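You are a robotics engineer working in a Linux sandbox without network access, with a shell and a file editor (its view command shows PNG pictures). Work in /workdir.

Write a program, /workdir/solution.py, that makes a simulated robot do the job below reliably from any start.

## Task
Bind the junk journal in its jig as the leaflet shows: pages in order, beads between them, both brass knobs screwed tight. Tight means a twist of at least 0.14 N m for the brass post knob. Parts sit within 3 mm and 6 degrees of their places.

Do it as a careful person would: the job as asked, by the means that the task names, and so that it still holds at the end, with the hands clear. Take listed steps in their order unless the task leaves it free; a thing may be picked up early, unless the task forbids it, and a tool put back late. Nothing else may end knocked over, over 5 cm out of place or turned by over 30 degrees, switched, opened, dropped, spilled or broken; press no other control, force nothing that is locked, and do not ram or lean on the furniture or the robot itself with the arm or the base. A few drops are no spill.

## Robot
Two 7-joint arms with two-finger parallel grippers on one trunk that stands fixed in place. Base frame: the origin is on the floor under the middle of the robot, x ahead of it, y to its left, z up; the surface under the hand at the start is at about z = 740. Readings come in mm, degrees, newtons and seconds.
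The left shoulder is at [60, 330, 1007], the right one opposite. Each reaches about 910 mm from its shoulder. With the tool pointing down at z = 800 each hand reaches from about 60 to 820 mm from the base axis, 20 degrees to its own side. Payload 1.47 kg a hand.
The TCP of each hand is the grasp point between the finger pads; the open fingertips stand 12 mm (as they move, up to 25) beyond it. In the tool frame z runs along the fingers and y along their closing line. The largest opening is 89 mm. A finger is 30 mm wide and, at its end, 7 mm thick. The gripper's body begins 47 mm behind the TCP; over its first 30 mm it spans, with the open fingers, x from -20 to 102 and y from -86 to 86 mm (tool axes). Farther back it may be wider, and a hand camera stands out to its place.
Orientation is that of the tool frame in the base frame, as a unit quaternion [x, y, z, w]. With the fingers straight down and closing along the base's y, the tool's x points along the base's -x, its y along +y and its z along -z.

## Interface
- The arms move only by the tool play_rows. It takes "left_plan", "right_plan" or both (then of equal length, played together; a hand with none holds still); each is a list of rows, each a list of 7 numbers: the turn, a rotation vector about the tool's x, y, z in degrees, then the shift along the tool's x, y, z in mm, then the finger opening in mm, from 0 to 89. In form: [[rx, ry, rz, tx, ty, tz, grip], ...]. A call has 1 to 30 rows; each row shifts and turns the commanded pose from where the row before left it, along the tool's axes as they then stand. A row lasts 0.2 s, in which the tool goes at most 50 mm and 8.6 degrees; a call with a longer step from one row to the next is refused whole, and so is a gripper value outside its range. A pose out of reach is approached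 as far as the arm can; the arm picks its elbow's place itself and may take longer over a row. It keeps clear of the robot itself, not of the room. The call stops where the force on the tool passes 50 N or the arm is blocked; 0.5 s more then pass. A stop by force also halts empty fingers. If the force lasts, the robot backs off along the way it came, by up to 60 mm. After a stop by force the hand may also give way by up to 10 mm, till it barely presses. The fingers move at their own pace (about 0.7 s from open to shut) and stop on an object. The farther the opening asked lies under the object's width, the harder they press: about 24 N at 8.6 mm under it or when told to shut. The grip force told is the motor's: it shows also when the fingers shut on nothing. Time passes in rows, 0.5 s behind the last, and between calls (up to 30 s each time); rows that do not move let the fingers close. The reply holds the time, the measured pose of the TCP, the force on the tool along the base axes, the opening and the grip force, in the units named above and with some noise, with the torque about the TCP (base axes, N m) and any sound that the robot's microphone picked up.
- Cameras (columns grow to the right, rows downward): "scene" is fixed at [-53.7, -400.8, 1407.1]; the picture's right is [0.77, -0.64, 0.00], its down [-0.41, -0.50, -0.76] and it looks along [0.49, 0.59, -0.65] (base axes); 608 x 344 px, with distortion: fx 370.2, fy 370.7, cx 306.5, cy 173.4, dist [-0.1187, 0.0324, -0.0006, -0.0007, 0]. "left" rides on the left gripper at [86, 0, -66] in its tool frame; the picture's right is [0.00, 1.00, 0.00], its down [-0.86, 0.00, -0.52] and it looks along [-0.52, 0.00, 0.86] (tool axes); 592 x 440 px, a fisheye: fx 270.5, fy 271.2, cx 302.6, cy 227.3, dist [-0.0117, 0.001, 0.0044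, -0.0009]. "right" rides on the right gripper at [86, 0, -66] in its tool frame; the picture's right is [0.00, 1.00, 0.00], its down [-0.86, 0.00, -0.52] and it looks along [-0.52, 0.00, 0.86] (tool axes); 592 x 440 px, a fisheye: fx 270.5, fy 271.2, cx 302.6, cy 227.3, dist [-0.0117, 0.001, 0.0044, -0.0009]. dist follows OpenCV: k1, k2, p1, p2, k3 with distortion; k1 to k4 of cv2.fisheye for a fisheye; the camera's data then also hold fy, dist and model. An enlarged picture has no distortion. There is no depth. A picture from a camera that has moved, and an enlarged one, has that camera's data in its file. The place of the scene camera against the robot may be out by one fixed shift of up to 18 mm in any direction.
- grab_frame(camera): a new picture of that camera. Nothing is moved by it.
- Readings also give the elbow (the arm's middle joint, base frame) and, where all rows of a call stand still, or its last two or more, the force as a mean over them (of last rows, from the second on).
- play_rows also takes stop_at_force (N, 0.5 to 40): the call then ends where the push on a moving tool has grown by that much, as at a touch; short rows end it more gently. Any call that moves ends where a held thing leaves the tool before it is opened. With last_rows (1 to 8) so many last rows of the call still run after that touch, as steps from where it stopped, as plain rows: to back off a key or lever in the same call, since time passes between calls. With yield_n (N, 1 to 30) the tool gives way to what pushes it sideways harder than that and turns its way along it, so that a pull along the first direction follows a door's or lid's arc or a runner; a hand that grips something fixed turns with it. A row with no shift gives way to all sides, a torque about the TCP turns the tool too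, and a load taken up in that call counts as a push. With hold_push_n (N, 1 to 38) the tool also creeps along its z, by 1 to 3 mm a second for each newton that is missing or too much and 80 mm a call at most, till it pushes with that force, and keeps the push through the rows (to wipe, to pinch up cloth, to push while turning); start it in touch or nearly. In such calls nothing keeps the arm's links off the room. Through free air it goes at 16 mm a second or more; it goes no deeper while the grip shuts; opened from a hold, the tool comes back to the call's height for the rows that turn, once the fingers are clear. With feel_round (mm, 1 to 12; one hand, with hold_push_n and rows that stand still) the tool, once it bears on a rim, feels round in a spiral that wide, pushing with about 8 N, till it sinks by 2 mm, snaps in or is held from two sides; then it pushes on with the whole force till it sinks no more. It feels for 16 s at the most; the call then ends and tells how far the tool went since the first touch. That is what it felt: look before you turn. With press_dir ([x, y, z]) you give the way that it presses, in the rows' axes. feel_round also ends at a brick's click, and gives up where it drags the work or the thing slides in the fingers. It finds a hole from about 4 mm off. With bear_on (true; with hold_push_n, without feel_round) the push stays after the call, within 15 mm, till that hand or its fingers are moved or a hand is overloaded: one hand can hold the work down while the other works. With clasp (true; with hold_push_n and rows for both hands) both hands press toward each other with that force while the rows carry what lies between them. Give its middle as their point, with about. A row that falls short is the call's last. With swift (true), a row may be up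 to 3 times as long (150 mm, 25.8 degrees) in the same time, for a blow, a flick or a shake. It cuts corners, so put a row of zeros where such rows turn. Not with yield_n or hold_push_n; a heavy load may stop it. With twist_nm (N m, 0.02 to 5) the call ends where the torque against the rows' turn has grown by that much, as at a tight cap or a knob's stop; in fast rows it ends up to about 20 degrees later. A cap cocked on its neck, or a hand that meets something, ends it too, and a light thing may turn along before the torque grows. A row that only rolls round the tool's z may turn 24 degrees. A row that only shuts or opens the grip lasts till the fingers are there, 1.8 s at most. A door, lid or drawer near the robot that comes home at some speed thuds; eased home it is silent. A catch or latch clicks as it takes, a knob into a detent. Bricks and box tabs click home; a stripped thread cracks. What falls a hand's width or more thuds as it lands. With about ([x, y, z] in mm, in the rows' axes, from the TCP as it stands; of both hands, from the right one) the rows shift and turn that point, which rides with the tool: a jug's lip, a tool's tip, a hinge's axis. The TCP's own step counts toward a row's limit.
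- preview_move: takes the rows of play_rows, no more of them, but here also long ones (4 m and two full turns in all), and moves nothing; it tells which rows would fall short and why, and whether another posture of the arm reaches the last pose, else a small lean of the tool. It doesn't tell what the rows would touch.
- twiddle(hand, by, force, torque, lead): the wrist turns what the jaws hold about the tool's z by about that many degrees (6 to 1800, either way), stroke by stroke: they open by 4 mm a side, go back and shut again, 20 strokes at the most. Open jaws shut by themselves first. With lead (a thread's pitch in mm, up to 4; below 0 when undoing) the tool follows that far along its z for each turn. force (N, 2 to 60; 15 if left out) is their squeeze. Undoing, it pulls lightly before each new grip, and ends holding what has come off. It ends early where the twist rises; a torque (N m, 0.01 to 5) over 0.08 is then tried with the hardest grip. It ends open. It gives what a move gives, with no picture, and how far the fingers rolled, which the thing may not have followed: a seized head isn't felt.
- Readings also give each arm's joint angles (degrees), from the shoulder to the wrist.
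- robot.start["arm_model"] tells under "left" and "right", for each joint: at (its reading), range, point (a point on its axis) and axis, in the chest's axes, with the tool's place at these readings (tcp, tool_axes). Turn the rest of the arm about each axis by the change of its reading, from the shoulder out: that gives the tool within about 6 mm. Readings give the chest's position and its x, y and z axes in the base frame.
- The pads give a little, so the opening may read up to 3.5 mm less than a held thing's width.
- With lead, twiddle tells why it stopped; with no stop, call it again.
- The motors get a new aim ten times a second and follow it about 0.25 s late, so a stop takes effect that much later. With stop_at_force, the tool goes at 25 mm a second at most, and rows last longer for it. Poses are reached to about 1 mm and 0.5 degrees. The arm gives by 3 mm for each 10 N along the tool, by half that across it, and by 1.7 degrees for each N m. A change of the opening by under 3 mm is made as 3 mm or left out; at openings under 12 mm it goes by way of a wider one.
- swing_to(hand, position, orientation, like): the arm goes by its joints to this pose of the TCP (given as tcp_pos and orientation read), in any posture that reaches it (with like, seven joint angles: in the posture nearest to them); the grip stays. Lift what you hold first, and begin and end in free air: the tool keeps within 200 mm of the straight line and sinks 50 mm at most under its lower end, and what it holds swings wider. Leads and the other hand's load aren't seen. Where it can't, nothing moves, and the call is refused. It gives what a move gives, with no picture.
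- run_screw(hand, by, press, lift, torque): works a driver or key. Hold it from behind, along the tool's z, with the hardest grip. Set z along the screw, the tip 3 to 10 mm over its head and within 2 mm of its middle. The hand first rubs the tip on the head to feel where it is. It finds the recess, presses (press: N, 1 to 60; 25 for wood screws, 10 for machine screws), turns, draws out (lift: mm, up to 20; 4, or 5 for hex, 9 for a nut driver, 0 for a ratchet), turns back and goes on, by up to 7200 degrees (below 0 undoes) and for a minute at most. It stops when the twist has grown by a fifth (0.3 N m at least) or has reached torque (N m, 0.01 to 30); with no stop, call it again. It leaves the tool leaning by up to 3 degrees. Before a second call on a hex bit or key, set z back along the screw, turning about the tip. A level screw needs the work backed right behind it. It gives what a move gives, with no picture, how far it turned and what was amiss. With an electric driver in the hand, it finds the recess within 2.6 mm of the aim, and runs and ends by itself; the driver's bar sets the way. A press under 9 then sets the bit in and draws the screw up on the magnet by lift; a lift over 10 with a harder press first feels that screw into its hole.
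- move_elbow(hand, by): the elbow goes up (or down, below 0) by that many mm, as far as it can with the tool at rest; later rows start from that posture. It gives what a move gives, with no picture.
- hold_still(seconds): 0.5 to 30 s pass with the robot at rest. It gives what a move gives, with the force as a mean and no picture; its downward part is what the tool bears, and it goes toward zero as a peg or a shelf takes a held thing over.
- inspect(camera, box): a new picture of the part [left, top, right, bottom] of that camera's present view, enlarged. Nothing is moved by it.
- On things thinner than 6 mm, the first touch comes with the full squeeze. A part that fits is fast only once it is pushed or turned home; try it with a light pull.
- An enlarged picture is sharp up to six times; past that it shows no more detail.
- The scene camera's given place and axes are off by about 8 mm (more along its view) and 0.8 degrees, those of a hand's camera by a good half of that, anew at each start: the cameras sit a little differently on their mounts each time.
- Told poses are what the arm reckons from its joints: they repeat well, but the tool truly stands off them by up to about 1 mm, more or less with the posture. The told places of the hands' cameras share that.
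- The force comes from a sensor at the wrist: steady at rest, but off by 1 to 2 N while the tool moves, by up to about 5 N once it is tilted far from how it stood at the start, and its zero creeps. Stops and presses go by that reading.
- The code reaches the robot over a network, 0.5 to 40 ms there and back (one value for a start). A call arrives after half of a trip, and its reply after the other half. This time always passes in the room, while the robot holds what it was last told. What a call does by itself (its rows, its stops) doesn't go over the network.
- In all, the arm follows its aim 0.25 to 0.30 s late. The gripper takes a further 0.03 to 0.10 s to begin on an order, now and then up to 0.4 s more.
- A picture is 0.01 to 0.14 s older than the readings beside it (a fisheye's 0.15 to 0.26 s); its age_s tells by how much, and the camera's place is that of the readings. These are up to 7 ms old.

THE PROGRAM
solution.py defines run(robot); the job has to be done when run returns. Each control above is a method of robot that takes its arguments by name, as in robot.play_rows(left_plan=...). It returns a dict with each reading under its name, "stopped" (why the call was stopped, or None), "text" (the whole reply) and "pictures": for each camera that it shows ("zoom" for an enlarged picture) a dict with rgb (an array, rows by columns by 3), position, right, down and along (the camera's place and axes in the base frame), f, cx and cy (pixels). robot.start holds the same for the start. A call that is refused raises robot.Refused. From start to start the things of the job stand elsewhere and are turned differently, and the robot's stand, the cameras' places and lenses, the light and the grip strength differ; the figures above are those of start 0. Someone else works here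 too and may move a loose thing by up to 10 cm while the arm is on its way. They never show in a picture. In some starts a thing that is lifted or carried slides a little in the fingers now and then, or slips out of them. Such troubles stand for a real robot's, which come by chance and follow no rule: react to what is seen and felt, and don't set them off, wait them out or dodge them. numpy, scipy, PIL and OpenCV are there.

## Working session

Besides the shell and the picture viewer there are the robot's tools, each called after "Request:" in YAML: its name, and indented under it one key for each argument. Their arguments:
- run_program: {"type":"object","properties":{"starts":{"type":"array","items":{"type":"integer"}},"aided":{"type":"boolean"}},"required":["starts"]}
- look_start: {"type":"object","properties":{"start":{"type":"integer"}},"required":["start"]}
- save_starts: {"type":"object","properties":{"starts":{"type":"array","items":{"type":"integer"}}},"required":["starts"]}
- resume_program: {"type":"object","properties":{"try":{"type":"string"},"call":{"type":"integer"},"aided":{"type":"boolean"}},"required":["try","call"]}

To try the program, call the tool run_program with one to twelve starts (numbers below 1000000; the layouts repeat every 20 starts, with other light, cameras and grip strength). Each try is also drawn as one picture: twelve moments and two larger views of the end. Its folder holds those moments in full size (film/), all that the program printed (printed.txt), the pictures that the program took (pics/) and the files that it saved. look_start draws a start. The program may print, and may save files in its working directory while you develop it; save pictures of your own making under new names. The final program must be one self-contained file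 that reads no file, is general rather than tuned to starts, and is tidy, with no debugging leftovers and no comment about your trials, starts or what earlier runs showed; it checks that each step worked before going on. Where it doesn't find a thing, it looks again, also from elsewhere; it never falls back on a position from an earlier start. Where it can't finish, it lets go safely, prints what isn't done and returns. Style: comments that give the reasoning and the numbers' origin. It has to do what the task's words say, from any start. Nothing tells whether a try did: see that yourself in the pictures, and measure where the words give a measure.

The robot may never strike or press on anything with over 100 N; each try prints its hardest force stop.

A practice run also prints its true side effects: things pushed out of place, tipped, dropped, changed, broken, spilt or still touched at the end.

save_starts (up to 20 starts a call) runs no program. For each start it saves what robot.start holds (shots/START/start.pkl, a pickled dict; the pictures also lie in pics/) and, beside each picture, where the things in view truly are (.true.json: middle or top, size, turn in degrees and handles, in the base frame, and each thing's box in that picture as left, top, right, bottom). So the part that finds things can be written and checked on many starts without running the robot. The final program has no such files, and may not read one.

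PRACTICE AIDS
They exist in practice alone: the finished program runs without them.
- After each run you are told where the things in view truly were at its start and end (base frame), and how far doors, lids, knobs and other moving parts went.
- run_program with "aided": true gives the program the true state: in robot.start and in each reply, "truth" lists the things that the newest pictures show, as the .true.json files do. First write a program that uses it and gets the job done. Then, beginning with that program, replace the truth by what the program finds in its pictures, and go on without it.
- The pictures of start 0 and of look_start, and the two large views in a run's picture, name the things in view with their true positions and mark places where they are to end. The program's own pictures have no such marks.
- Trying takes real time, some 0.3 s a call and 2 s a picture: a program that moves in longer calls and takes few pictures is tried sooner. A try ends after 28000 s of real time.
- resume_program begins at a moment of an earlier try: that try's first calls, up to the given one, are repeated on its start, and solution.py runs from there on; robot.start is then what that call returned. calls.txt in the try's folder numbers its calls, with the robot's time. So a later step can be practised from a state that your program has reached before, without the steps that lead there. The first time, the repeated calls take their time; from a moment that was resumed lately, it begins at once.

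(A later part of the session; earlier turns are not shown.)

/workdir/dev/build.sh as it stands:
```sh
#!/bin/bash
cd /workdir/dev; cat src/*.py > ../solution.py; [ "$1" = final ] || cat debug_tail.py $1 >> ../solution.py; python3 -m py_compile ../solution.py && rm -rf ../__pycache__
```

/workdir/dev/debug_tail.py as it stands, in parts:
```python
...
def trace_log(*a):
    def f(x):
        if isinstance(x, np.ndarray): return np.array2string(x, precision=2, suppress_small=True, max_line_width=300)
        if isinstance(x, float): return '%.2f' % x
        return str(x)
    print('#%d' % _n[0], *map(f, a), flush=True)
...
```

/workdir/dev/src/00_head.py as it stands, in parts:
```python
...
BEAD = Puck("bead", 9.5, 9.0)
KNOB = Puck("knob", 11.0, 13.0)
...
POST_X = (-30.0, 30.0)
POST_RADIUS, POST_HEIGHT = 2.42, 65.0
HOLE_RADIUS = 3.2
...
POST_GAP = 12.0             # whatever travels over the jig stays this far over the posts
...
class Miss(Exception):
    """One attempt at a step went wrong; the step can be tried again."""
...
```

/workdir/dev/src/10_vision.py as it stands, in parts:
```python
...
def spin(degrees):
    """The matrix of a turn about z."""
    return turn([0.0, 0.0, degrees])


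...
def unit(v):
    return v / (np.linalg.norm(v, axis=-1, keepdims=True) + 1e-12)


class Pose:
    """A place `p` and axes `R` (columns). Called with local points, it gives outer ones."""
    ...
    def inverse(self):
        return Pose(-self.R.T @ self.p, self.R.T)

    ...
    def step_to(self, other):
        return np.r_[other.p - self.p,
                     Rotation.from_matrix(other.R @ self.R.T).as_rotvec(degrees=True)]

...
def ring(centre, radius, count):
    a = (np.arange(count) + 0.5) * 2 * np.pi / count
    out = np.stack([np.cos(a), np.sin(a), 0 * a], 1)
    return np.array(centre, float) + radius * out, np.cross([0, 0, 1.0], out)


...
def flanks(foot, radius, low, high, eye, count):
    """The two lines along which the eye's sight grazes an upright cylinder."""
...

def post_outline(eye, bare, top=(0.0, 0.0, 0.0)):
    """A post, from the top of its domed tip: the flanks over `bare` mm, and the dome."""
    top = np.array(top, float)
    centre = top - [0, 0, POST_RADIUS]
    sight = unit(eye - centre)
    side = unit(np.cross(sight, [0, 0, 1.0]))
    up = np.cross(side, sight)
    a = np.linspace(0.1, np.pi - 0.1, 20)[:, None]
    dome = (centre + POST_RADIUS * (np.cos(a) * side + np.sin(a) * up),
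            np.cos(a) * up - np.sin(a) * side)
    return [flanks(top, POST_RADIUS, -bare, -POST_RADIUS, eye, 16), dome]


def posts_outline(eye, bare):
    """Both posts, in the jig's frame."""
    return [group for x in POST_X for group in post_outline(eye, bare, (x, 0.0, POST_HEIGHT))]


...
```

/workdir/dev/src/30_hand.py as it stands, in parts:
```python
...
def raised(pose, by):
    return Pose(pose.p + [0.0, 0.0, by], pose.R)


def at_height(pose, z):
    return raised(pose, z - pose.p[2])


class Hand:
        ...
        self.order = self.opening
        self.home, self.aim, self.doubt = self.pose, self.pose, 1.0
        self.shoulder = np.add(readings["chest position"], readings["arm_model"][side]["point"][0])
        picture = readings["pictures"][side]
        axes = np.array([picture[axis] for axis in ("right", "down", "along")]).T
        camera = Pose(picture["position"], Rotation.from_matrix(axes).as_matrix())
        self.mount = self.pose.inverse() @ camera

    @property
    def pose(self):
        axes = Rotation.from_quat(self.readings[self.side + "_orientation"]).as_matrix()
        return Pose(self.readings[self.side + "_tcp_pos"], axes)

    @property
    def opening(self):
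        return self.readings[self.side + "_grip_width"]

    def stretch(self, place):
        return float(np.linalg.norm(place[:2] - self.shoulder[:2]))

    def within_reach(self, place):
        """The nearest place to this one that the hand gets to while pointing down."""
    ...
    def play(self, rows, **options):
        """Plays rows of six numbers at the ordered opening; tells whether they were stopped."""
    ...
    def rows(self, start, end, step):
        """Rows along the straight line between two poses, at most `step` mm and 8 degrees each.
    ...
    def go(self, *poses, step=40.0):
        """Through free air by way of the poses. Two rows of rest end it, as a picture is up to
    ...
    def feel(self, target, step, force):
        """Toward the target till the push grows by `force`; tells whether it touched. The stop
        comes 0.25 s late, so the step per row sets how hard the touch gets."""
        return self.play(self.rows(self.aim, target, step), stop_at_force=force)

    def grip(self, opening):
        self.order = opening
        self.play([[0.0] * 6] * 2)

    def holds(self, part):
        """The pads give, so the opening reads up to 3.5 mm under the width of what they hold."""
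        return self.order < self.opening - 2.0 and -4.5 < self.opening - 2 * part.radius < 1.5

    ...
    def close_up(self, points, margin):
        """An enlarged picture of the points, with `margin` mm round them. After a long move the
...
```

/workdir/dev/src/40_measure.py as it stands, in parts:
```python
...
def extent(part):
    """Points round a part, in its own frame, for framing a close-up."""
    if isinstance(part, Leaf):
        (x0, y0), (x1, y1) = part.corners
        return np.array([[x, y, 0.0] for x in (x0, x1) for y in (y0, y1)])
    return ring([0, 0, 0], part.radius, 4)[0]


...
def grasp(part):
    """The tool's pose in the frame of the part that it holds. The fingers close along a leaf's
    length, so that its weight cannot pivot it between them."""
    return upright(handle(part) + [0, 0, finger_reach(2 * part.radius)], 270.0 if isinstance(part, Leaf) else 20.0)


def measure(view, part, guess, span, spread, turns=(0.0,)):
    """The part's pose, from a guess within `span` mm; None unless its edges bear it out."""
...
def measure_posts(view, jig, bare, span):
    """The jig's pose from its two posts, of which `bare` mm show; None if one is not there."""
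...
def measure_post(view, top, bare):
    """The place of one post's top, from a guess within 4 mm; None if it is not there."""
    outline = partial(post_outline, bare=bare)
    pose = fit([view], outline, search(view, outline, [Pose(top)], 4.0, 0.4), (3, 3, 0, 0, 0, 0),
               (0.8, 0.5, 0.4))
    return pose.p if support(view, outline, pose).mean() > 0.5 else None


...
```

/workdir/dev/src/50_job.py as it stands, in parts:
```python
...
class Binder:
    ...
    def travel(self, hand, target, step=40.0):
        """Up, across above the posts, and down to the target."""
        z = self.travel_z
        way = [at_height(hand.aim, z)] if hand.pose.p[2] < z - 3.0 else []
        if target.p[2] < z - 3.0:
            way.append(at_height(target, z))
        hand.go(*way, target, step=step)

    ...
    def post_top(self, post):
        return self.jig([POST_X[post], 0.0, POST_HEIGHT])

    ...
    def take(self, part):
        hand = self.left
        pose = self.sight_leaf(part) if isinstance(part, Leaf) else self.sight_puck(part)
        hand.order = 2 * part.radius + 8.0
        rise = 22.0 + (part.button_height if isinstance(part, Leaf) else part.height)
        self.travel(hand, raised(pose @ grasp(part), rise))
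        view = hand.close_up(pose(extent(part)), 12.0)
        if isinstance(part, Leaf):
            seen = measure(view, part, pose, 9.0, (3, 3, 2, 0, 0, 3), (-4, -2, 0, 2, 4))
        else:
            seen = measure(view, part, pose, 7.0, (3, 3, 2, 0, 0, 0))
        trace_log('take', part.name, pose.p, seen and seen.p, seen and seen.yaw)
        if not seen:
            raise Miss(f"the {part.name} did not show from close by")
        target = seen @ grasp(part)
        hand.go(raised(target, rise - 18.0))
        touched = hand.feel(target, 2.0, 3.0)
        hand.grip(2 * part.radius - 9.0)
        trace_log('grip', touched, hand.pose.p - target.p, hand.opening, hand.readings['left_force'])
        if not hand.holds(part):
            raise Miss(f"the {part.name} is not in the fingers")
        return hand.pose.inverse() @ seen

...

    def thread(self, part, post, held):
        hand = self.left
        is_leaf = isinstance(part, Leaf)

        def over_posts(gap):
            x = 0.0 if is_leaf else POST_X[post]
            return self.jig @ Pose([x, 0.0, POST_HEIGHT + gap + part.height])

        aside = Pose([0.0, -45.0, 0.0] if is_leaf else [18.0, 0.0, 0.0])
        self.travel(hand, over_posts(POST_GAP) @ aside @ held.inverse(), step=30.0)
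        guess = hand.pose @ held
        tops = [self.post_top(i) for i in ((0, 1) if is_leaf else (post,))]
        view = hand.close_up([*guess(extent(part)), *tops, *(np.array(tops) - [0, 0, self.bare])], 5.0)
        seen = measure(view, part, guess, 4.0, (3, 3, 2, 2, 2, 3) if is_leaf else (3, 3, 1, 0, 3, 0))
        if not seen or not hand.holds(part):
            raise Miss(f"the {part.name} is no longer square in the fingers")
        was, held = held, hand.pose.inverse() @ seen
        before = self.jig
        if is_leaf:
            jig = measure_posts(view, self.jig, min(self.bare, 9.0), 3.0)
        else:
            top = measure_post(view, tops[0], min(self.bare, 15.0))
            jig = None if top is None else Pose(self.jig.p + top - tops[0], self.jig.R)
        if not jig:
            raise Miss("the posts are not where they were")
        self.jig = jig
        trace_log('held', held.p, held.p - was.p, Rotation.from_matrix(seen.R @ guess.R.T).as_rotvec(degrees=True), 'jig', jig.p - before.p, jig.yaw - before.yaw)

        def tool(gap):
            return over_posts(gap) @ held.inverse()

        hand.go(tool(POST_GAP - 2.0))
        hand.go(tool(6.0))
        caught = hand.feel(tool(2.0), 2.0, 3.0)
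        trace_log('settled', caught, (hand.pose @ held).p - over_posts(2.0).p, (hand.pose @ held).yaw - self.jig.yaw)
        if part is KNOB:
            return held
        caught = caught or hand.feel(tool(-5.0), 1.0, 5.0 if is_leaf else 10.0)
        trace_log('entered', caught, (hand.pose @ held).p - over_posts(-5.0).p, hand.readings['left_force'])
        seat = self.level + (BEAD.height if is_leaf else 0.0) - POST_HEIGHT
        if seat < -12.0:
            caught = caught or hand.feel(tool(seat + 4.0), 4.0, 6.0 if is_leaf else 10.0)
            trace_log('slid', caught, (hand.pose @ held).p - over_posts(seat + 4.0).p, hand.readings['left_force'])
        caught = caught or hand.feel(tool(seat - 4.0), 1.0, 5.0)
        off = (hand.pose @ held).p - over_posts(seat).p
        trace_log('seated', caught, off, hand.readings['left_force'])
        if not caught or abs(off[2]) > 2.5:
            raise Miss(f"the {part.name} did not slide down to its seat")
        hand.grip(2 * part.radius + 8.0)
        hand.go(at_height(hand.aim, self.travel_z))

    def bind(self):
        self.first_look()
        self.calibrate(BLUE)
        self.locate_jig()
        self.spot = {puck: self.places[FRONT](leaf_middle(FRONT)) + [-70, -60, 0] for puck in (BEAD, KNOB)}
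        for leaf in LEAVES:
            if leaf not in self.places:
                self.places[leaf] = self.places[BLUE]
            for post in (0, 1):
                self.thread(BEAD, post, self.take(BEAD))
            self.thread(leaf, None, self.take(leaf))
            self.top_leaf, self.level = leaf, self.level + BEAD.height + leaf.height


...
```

View /workdir/view/a.png

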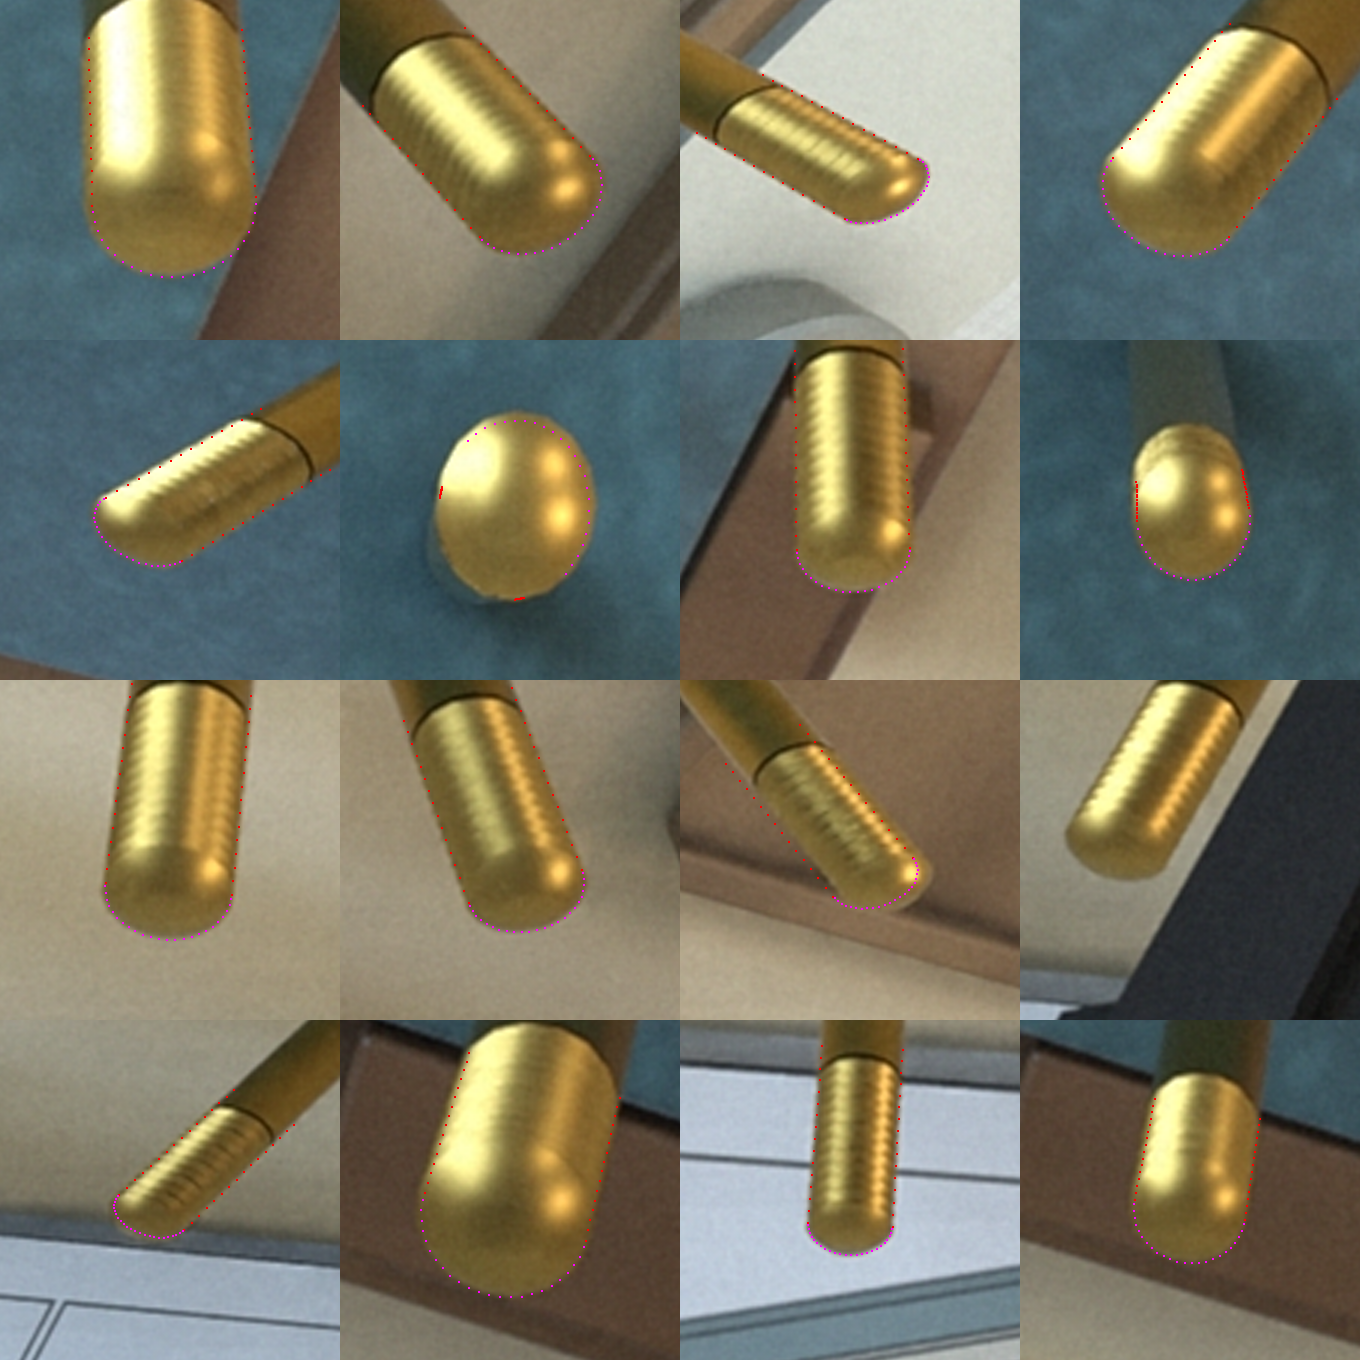

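```bash
cd /workdir/dev; python3 - <<'EOF'
p='src/10_vision.py'; s=open(p).read()
old=s[s.index('def post_outline'):s.index('def posts_outline')]
new='''def post_outline(eye, bare, top=(0.0, 0.0, 0.0)):
    """A post, from its top: the flanks over `bare` mm, and the flat dome, which is a ball
    once heights are stretched."""
    top = np.array(top, float)
    centre, stretched = top - [0, 0, POST_DOME], np.array([1.0, 1.0, POST_RADIUS / POST_DOME])
    sight = unit((eye - centre) * stretched)
    side = unit(np.cross(sight, [0, 0, 1.0]))
    up = np.cross(side, sight)
    a = np.linspace(0.05, np.pi - 0.05, 24)[:, None]
    dome = (centre + POST_RADIUS * (np.cos(a) * side + np.sin(a) * up) / stretched,
            unit((np.cos(a) * up - np.sin(a) * side) / stretched))
    return [flanks(top, POST_RADIUS, -bare, -POST_DOME, eye, 16), dome]


'''
s=s.replace(old,new); open(p,'w').write(s)
p='src/00_head.py'; s=open(p).read()
s=s.replace("POST_RADIUS, POST_HEIGHT = 2.42, 65.0","POST_RADIUS, POST_HEIGHT, POST_DOME = 2.5, 64.5, 1.0")
open(p,'w').write(s)
p='src/30_hand.py'; s=open(p).read()
s=s.replace('''    def grip(self, opening):''','''    def stir(self, centre, radius):
        """Once round a small level circle and back to its centre."""
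        way = [self.aim, *(Pose(p, centre.R) for p in ring(centre.p, radius, 8)[0]), centre]
        self.play([row for a, b in zip(way, way[1:]) for row in self.rows(a, b, 2.0)])

    def grip(self, opening):''')
s=s.replace('''    def stretch(self, place):''','''    @property
    def push(self):
        """The upward force on the tool."""
        return self.readings[self.side + "_force"][2]

    def stretch(self, place):''')
open(p,'w').write(s)
p='src/50_job.py'; s=open(p).read()
old=s[s.index('        target = seen @ grasp(part)'):s.index("        hand.grip(2 * part.radius - 9.0)")]
new='''        target = seen @ grasp(part)
        hand.go(raised(target, 4.0))
        touched = hand.feel(raised(target, -3.0 if isinstance(part, Leaf) else 0.0), 1.0, 2.0)
'''
s=s.replace(old,new)
old=s[s.index('    def thread('):s.index('    def bind(')]
new='''    def thread(self, part, post, held):
        hand = self.left
        is_leaf = isinstance(part, Leaf)

        def over_posts(gap):
            x = 0.0 if is_leaf else POST_X[post]
            return self.jig @ Pose([x, 0.0, POST_HEIGHT + gap + part.height])

        aside = Pose([0.0, 0.0, 0.0] if is_leaf else spin(20.0) @ [18.0, 0.0, 0.0])
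        self.travel(hand, over_posts(POST_GAP) @ aside @ held.inverse(), step=30.0)
        guess = hand.pose @ held
        tops = [self.post_top(i) for i in ((0, 1) if is_leaf else (post,))]
        view = hand.close_up([*guess(extent(part)), *tops, *(np.array(tops) - [0, 0, self.bare])], 5.0)
        seen = measure(view, part, guess, 4.0, (3, 3, 2, 2, 2, 3) if is_leaf else (3, 3, 1, 0, 3, 0))
        if not seen or not hand.holds(part):
            raise Miss(f"the {part.name} is no longer square in the fingers")
        was, held = held, hand.pose.inverse() @ seen
        before = self.jig
        if not is_leaf:
            top = measure_post(view, tops[0], min(self.bare, 15.0))
            if top is None:
                raise Miss("the posts are not where they were")
            self.jig = Pose(self.jig.p + top - tops[0], self.jig.R)
        trace_log('held', held.p, guess.step_to(seen), 'jig', self.jig.p - before.p, hand.readings['left_joint angles'])

        def tool(gap):
            return over_posts(gap) @ held.inverse()

        hand.go(tool(POST_GAP - 2.0))
        hand.go(tool(6.0))
        free = hand.push
        hand.feel(tool(2.5), 2.0, 3.0)
        trace_log('settled', over_posts(2.5).step_to(hand.pose @ held))
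        if is_leaf:
            hand.close_up(tops, 8); hand.close_up(tops[0], 5)
        if part is KNOB:
            return held
        seat = self.level + (BEAD.height if is_leaf else 0.0) - POST_HEIGHT
        for gap, step in ((-4.0, 1.0), (-8.0, 2.0), (-14.0, 1.0), (seat + 3.0, 4.0)):
            if gap < seat + 3.0 or gap > hand.aim.p[2] - tool(0.0).p[2]:
                gap, step = seat + 1.0, 1.0
            for radius in (0.8, 0.8, 1.3, 1.8, None):
                caught = hand.feel(tool(gap), step, 2.5 if step < 3 else 4.0) or hand.push > free + 1.5
                trace_log('lower', gap, caught, over_posts(0.0).step_to(hand.pose @ held), hand.readings['left_force'])
                if not caught:
                    break
                if radius is None:
                    raise Miss(f"the {part.name} caught on the post")
                hand.stir(at_height(tool(0.0), hand.pose.p[2] - 1.5), radius)
            if gap == seat + 1.0:
                break
        caught = hand.feel(tool(seat - 4.0), 1.0, 3.0)
        off = (hand.pose @ held).p - over_posts(seat).p
        trace_log('seated', caught, off, hand.readings['left_force'])
        if not caught or abs(off[2]) > 2.5:
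            raise Miss(f"the {part.name} did not slide down to its seat")
        hand.grip(2 * part.radius + 8.0)
        hand.go(at_height(hand.aim, self.travel_z))

    def sight_posts(self, leaf):
        hand = self.left
        self.travel(hand, self.jig @ Pose([0, 0, POST_HEIGHT + POST_GAP + leaf.height]) @ grasp(leaf))
        view = hand.close_up([self.post_top(0), self.post_top(1)], 14.0)
        jig = measure_posts(view, self.jig, self.bare, 4.0)
        trace_log('posts', jig and self.jig.step_to(jig), hand.readings['left_joint angles'], hand.readings['left_elbow'])
        self.jig = jig

'''
s=s.replace(old,new)
s=s.replace("            self.thread(leaf, None, self.take(leaf))","            self.sight_posts(leaf)\n            self.thread(leaf, None, self.take(leaf))")
open(p,'w').write(s)
EOF
./build.sh
```

```text
(no output)
```

Request:
run_program:
  starts: [0]

```text
start 0: the program crashed; ended at 448 s after 277 calls; force stops 0; side effects: none; picture: runs/025_start0/film.png
truly, at the start (base frame, mm): spacer bead middle [272.0, 62.0, 750.0], turned -90.0 degrees; spacer bead middle [275.0, 23.0, 750.0], turned 11.0 degrees; cream journal page middle [428.0, 418.0, 751.0], turned -90.0 degrees; spacer bead middle [271.0, -42.0, 750.0], turned -90.0 degrees; spacer bead middle [271.0, -94.0, 750.0], turned -90.0 degrees; pink journal page middle [301.0, 568.0, 751.0], turned -90.0 degrees; spacer bead middle [284.0, -161.0, 750.0], turned 76.0 degrees; spacer bead middle [324.0, 61.0, 750.0], turned -90.0 degrees; blue journal page middle [429.0, 568.0, 751.0], turned -90.0 degrees; spacer bead middle [340.0, 3.0, 750.0], turned 151.0 degrees; spacer bead middle [323.0, -43.0, 750.0], turned -90.0 degrees; brown journal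 page middle [300.0, 418.0, 751.0], turned -90.0 degrees; spacer bead middle [323.0, -95.0, 750.0], turned -90.0 degrees; spacer bead middle [322.0, -147.0, 750.0], turned -90.0 degrees; front cover middle [436.0, 6.0, 753.0], turned -90.0 degrees; brass post knob middle [406.0, -119.0, 752.0], turned 90.0 degrees
truly, at the end (base frame, mm): cream journal page middle [426.0, 220.0, 772.0], turned -90.0 degrees; spacer bead middle [396.0, 273.0, 795.0], turned -91.0 degrees; pink journal page middle [426.0, 220.0, 783.0], turned -90.0 degrees; spacer bead middle [284.0, -161.0, 750.0], turned 76.0 degrees; blue journal page middle [426.0, 221.0, 794.0], turned -90.0 degrees; spacer bead middle [396.0, 273.0, 784.0], turned 150.0 degrees; brown journal page middle [300.0, 418.0, 751.0], turned -90.0 degrees; spacer bead middle [323.0, -95.0, 750.0], turned -90.0 degrees; spacer bead middle [322.0, -147.0, 750.0], turned -90.0 degrees; front cover middle [436.0, 6.0, 753.0], turned -90.0 degrees; brass post knob middle [406.0, -119.0, 752.0], turned 90.0 degrees; brass post knob middle [466.0, -120.0, 752.0], turned 90.0 degrees; journal bead board middle [376.0, -54.0, 744.0], turned -90.0 degrees; green t-shirt middle [576.0, -362.0, 772.0], its own corners (two of the hem, then the upper outer ends) [[581.0, -441.0, 741.0], [572.0, -369.0, 741.0], [674.0, -312.0, 741.0], [499.0, -417.0, 741.0]], the middle of its top edge [598.0, -278.0, 745.0], 20% lying open; back cover middle [426.0, 220.0, 788.0], turned -90.0 degrees; binding jig middle [425.0, 220.0, 749.0], turned -90.0 degrees
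] [5.7, -5.1, 16.5, 141.5, 2.3, 43.3, 110.3]
#241 settled [-0.48 -0.01 -0.47 -0.17  0.05 -0.06]
#246 lower -4.00 False [-0.28 -0.03 -3.71  0.23 -0.2  -0.06] [0.4, -0.7, 0.5]
#247 lower -8.00 False [ 0.46  0.11 -7.78  0.31 -0.28 -0.06] [0.5, -0.1, 0.4]
#248 lower -14.00 False [  0.02   0.47 -13.91   0.23  -0.2   -0.06] [0.5, -0.3, 0.6]
#249 lower -30.50 False [  0.38   0.33 -30.74  -0.09   0.13  -0.06] [0.3, -0.4, 0.5]
#250 seated True [ 0.48  0.13 -0.54] [0.8, -0.3, 0.9]
#255 pucks [(0.59, 269, -94), (0.57, 283, -161), (0.51, 321, -94), (0.41, 321, -146)]
#258 take bead [269.6  -94.77 755.  ] [270.19 -94.43 754.77] -0.00
#261 grip False [-0.69 -0.07 -0.27] 17.60 [0.5, -0.4, 1.1]
#264 held [-0.66  0.12 17.  ] [-0.15  0.26  0.13 -0.   -0.06 -0.  ] jig [-0.34  0.04  0.  ] [5.2, -12.1, 3.2, 149.2, 1.1, 43.0, -152.3]
#267 settled [ 0.32  0.05 -0.1  -0.   -0.06 -0.22]
#268 lower -4.00 False [ 0.02  0.05 -3.6  -0.   -0.06 -0.22] [0.9, -0.3, 0.4]
#269 lower -8.00 False [ 0.22  0.05 -7.9  -0.   -0.06 -0.22] [0.3, -0.3, 0.7]
#270 lower -14.00 False [  0.22  -0.05 -14.5   -0.    -0.06   0.24] [0.5, -0.5, 0.7]
#271 lower -28.50 False [ -0.08   0.15 -28.8   -0.    -0.06   0.24] [0.4, -0.8, 0.7]
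#272 seated True [ 0.32  0.25 -0.2 ] [0.6, -0.6, 1.0]
Traceback (most recent call last):
  File "solution.py", line 1043, in run
    Binder(robot).bind()
    ~~~~~~~~~~~~~~~~~~^^
  File "solution.py", line 1036, in bind
    self.thread(BEAD, post, self.take(BEAD))
                            ~~~~~~~~~^^^^^^
  File "solution.py", line 937, in take
    pose = self.sight_leaf(part) if isinstance(part, Leaf) else self.sight_puck(part)
                                                                ~~~~~~~~~~~~~~~^^^^^^
  File "solution.py", line 926, in sight_puck
    self.look_down_on(near, 230.0)
    ~~~~~~~~~~~~~~~~~^^^^^^^^^^^^^
  File "solution.py", line 844, in look_down_on
    self.travel(self.left, upright(target, yaw))
    ~~~~~~~~~~~^^^^^^^^^^^^^^^^^^^^^^^^^^^^^^^^^
  File "solution.py", line 836, in travel
    hand.go(*way, target, step=step)
    ~~~~~~~^^^^^^^^^^^^^^^^^^^^^^^^^
  File "solution.py", line 690, in go
    raise Miss(f"the {self.side} hand did not get to {np.round(poses[-1].p)}")
<run_path>.Miss: the left hand did not get to [ 316. -125.  919.]
```

```bash
cd /workdir; grep -v pucks runs/025_start0/printed.txt | cut -c1-200
```

```text
#3 sight blue page 0.90 [425.8 620.9 748. ] -0.00
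#31 calib [0.15 0.26 0.22 0.14 0.07 0.22 0.18 0.38] 747.80 True
#31 mount [ 87.57  -3.38 -70.82] [-0.25 57.3   0.03] [-29.94  -0.15  48.86]
#37 jig 0.92 [424.68 271.79 758.  ] [424.32 271.2  758.  ] 0.67
#42 take bead [270.8  60.9 755. ] [271.12  61.53 754.83] -0.00
#45 grip False [0.08 0.17 0.27] 17.60 [0.3, 0.2, 0.6]
#48 held [ 0.23  0.12 17.58] [-0.19  0.07  0.09 -0.   -0.03 -0.  ] jig [0.5  1.18 0.  ] [37.5, -14.1, -29.2, 149.0, -10.4, 43.8, -142.7]
#51 settled [-0.63  0.26 -0.28 -0.02  0.08 -0.09]
#52 lower -4.00 False [-0.03 -0.34 -3.48 -0.02  0.08 -0.09] [-0.2, 0.0, 0.4]
#53 lower -8.00 False [ 0.07 -0.04 -8.08 -0.02  0.08 -0.09] [0.0, 0.0, 0.3]
#54 lower -14.00 False [  0.27  -0.24 -13.78  -0.02   0.08  -0.09] [0.0, 0.1, 0.7]
#55 lower -61.50 False [  0.07   0.26 -61.98  -0.02   0.08  -0.09] [0.2, 0.0, 0.6]
#56 seated True [ 0.47  0.46 -0.18] [0.0, 0.2, 0.6]
#63 take bead [273.5  21.9 755. ] [273.99  22.43 754.96] -0.00
#66 grip False [ 0.81 -0.23  0.14] 18.80 [-0.3, -0.1, 3.0]
#69 held [ 0.57  0.07 17.63] [ 0.26 -0.33 -0.09  0.    0.11 -0.  ] jig [ 0.17 -0.82  0.  ] [38.1, -1.6, -31.0, 137.8, -0.9, 43.0, -151.3]
#72 settled [-0.12 -0.13  0.17 -0.04  0.34 -0.31]
#73 lower -4.00 False [-0.52  0.35 -3.34  0.25  0.04  0.16] [0.3, 0.1, 0.8]
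#74 lower -8.00 False [-0.19  0.36 -8.14  0.27 -0.07  0.16] [-0.1, 0.0, 0.0]
#75 lower -14.00 False [ -0.14   0.14 -14.43  -0.11   0.09   0.16] [0.8, -0.1, 0.5]
#76 lower -61.50 False [ -0.24   0.54 -62.23  -0.11   0.09   0.16] [-0.1, -0.1, 0.6]
#77 seated True [-0.34 -0.06 -0.03] [0.3, 0.3, 0.6]
#83 posts [ 0.4   0.51  0.    0.    0.   -0.95] [25.6, -4.9, -3.3, 141.0, -0.4, 44.0, 113.1] [86.0, 320.9, 1303.1]
#85 sight cream page 0.89 [428.8 467.9 748. ] -0.00
#88 take cream page [428.8 467.9 748. ] [428.12 469.53 747.65] -0.36
#91 grip True [ 1.46 -0.13 -0.49] 24.00 [-0.9, 0.2, 3.1]
#94 held [92.24 -0.02 25.6 ] [1.38 0.02 0.05 0.03 0.04 0.07] jig [0. 0. 0.] [26.6, -5.2, -4.3, 141.7, -0.4, 43.1, 112.4]
#97 settled [-0.39 -0.5  -0.07  0.12  0.12  0.15]
#102 lower -4.00 False [-0.79  0.   -4.07  0.12  0.12  0.15] [0.3, -0.1, 0.7]
#103 lower -8.00 False [-0.39 -0.3  -7.57  0.12  0.12  0.15] [0.4, -0.4, 0.0]
#104 lower -14.00 False [ -0.29  -0.3  -13.97   0.12   0.12   0.15] [0.2, -0.1, 0.4]
#105 lower -52.50 False [ -0.39  -0.2  -52.47   0.12   0.12   0.15] [0.3, -0.3, 0.0]
#106 seated True [ 0.01 -0.3  -0.47] [0.1, -0.2, 0.4]
#114 take bead [322.72  60.57 755.  ] [323.31  61.36 754.85] -0.00
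#117 grip False [ 0.09 -0.16  0.65] 17.60 [0.5, -0.6, 1.1]
#120 held [-0.05  0.1  17.87] [ 0.1  -0.22  0.18  0.   -0.07  0.  ] jig [-0.24  0.01  0.  ] [30.2, -13.0, -22.1, 148.9, -6.9, 43.5, -146.9]
#123 settled [ 0.31 -0.34  0.43  0.15 -0.28 -0.31]
#124 lower -4.00 False [ 0.01 -0.14 -4.07  0.15 -0.28 -0.31] [0.2, -0.2, 0.6]
#125 lower -8.00 False [ 0.34 -0.89 -7.87  0.   -0.07  0.05] [0.0, 0.0, 0.5]
#126 lower -14.00 False [ -0.12  -0.18 -13.77   0.02  -0.19   0.05] [0.3, -0.1, 0.8]
#127 lower -50.50 False [  0.14  -0.19 -50.87   0.    -0.07   0.05] [-0.2, 0.2, 0.2]
#128 seated True [ 0.48 -0.28 -0.37] [-0.5, 0.2, 0.8]
#135 take bead [270.22 -43.31 755.  ] [270.48 -42.48 754.98] -0.00
#138 grip False [-0.08 -0.52  0.22] 17.60 [0.2, -0.8, 1.1]
#141 held [-0.23  0.09 17.66] [ 0.04 -0.46 -0.14 -0.   -0.05  0.  ] jig [ 0.05 -0.01  0.  ] [26.5, -1.3, -19.1, 137.5, -1.0, 43.5, -152.4]
#144 settled [-0.04 -0.55  0.14 -0.26  0.14 -0.19]
#145 lower -4.00 False [-0.18 -0.36 -3.66  0.   -0.05  0.28] [0.2, -0.1, 1.1]
#146 lower -8.00 False [ 0.02 -0.56 -7.46  0.   -0.05  0.28] [0.1, -0.1, 0.8]
#147 lower -14.00 False [ -0.08  -0.56 -13.86   0.    -0.05   0.28] [0.3, -0.2, 0.6]
#148 lower -50.50 False [  0.52  -0.06 -51.26   0.    -0.05   0.28] [-0.4, -0.2, 1.2]
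#149 seated True [ 0.52 -0.26 -0.36] [0.5, -0.4, 1.2]
#155 posts [ 0.08 -0.1   0.    0.    0.    0.02] [17.5, -5.1, 4.8, 141.0, 0.8, 44.3, 111.2] [84.1, 318.0, 1302.9]
#157 sight pink page 0.90 [299.8 617.9 748. ] -0.00
#160 take pink page [299.8 617.9 748. ] [300.98 619.87 747.63] -0.29
#163 grip True [ 0.58  0.53 -0.37] 24.00 [0.1, -0.4, 3.7]
#166 held [91.96 -1.5  25.71] [-0.51  0.65  0.02 -0.15  0.11  0.66] jig [0. 0. 0.] [22.3, -4.9, -0.1, 141.4, 0.2, 43.3, 112.1]
#169 settled [-0.33  0.37  0.05  0.1   0.19  0.07]
#174 lower -4.00 False [-0.03  0.27 -3.85  0.1   0.19  0.07] [-0.4, 0.1, 0.9]
#175 lower -8.00 False [ 0.27  0.07 -7.55  0.1   0.19  0.07] [0.2, -0.1, 0.6]
#176 lower -14.00 False [ -0.11   0.17 -14.56   0.09  -0.46  -0.01] [0.4, -0.4, 0.9]
#177 lower -41.50 False [ -0.01   0.47 -41.46   0.09  -0.46  -0.01] [-0.1, -0.2, 0.8]
#178 seated True [ 0.59  0.27 -0.36] [0.1, -0.1, 1.3]
#186 take bead [338.94   1.83 755.  ] [339.83   3.09 755.03] -0.00
#189 grip False [ 0.17 -0.89  0.57] 18.80 [-0.1, -0.3, 1.0]
#192 held [-0.05  0.11 18.  ] [ 0.18 -0.77 -0.23  0.   -0.15  0.  ] jig [-0.08 -0.01  0.  ] [21.8, -12.4, -13.4, 149.0, -4.1, 43.2, -148.3]
#195 settled [ 0.21 -0.38 -0.4  -0.   -0.15  0.26]
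#196 lower -4.00 False [-0.02 -0.08 -3.4  -0.02 -0.04  0.26] [0.3, -0.3, 0.3]
#197 lower -8.00 False [ 0.71 -0.18 -8.   -0.   -0.15  0.26] [0.4, -0.2, 0.7]
#198 lower -14.00 False [  0.71  -0.28 -14.2   -0.    -0.15  -0.33] [-0.2, -0.5, 1.0]
#199 lower -39.50 False [  0.51   0.32 -39.7   -0.    -0.15  -0.33] [0.5, -0.2, 1.3]
#200 seated True [ 0.38  0.32 -0.3 ] [0.0, -0.1, 0.9]
#207 take bead [321.6  -44.17 755.  ] [322.6  -42.65 755.06] -0.00
#210 grip False [ 0.4  -0.55  0.34] 17.60 [-0.3, -0.4, 0.6]
#213 held [ 0.48  0.08 17.86] [-0.16 -0.9  -0.22 -0.   -0.04 -0.  ] jig [0.64 0.04 0.  ] [17.7, -1.3, -10.5, 137.3, -0.1, 43.8, -152.5]
#216 settled [ 0.04 -0.51  0.24  0.02 -0.16 -0.19]
#217 lower -4.00 False [-0.   -0.72 -3.96 -0.   -0.04 -0.19] [0.6, 0.1, 0.5]
#218 lower -8.00 False [-0.7   0.38 -7.66 -0.   -0.04 -0.19] [0.4, -0.7, 1.1]
#219 lower -14.00 False [ -0.3    0.38 -14.36  -0.    -0.04   0.26] [0.4, -0.5, 0.3]
#220 lower -39.50 False [  0.1    0.18 -38.76  -0.    -0.04   0.26] [0.0, -0.2, 1.1]
#221 seated True [-0.24  0.51 -0.16] [0.4, -0.2, 0.8]
#227 posts [ 0.13  0.06  0.    0.    0.   -0.09] [10.8, -5.0, 11.6, 141.2, 1.3, 43.9, 111.1] [82.9, 314.9, 1303.2]
#229 sight blue page 0.90 [426.8 619.9 748. ] -0.00
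#232 take blue page [426.8 619.9 748. ] [428.62 619.41 747.57] -0.19
#235 grip True [ 0.28 -0.01 -0.2 ] 24.00 [0.2, 0.0, 2.8]
#238 held [92.76  0.38 25.57] [ 0.66  0.84 -0.04 -0.17  0.05 -0.22] jig [0. 0. 0.] [5.7, -5.1, 16.5, 141.5, 2.3, 43.3, 110.3]
#241 settled [-0.48 -0.01 -0.47 -0.17  0.05 -0.06]
#246 lower -4.00 False [-0.28 -0.03 -3.71  0.23 -0.2  -0.06] [0.4, -0.7, 0.5]
#247 lower -8.00 False [ 0.46  0.11 -7.78  0.31 -0.28 -0.06] [0.5, -0.1, 0.4]
#248 lower -14.00 False [  0.02   0.47 -13.91   0.23  -0.2   -0.06] [0.5, -0.3, 0.6]
#249 lower -30.50 False [  0.38   0.33 -30.74  -0.09   0.13  -0.06] [0.3, -0.4, 0.5]
#250 seated True [ 0.48  0.13 -0.54] [0.8, -0.3, 0.9]
#258 take bead [269.6  -94.77 755.  ] [270.19 -94.43 754.77] -0.00
#261 grip False [-0.69 -0.07 -0.27] 17.60 [0.5, -0.4, 1.1]
#264 held [-0.66  0.12 17.  ] [-0.15  0.26  0.13 -0.   -0.06 -0.  ] jig [-0.34  0.04  0.  ] [5.2, -12.1, 3.2, 149.2, 1.1, 43.0, -152.3]
#267 settled [ 0.32  0.05 -0.1  -0.   -0.06 -0.22]
#268 lower -4.00 False [ 0.02  0.05 -3.6  -0.   -0.06 -0.22] [0.9, -0.3, 0.4]
#269 lower -8.00 False [ 0.22  0.05 -7.9  -0.   -0.06 -0.22] [0.3, -0.3, 0.7]
#270 lower -14.00 False [  0.22  -0.05 -14.5   -0.    -0.06   0.24] [0.5, -0.5, 0.7]
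#271 lower -28.50 False [ -0.08   0.15 -28.8   -0.    -0.06   0.24] [0.4, -0.8, 0.7]
#272 seated True [ 0.32  0.25 -0.2 ] [0.6, -0.6, 1.0]
Traceback (most recent call last):
  File "solution.py", line 1043, in run
    Binder(robot).bind()
    ~~~~~~~~~~~~~~~~~~^^
  File "solution.py", line 1036, in bind
    self.thread(BEAD, post, self.take(BEAD))
                            ~~~~~~~~~^^^^^^
  File "solution.py", line 937, in take
    pose = self.sight_leaf(part) if isinstance(part, Leaf) else self.sight_puck(part)
                                                                ~~~~~~~~~~~~~~~^^^^^^
  File "solution.py", line 926, in sight_puck
    self.look_down_on(near, 230.0)
    ~~~~~~~~~~~~~~~~~^^^^^^^^^^^^^
  File "solution.py", line 844, in look_down_on
    self.travel(self.left, upright(target, yaw))
    ~~~~~~~~~~~^^^^^^^^^^^^^^^^^^^^^^^^^^^^^^^^^
  File "solution.py", line 836, in travel
    hand.go(*way, target, step=step)
    ~~~~~~~^^^^^^^^^^^^^^^^^^^^^^^^^
  File "solution.py", line 690, in go
    raise Miss(f"the {self.side} hand did not get to {np.round(poses[-1].p)}")
<run_path>.Miss: the left hand did not get to [ 316. -125.  919.]
```

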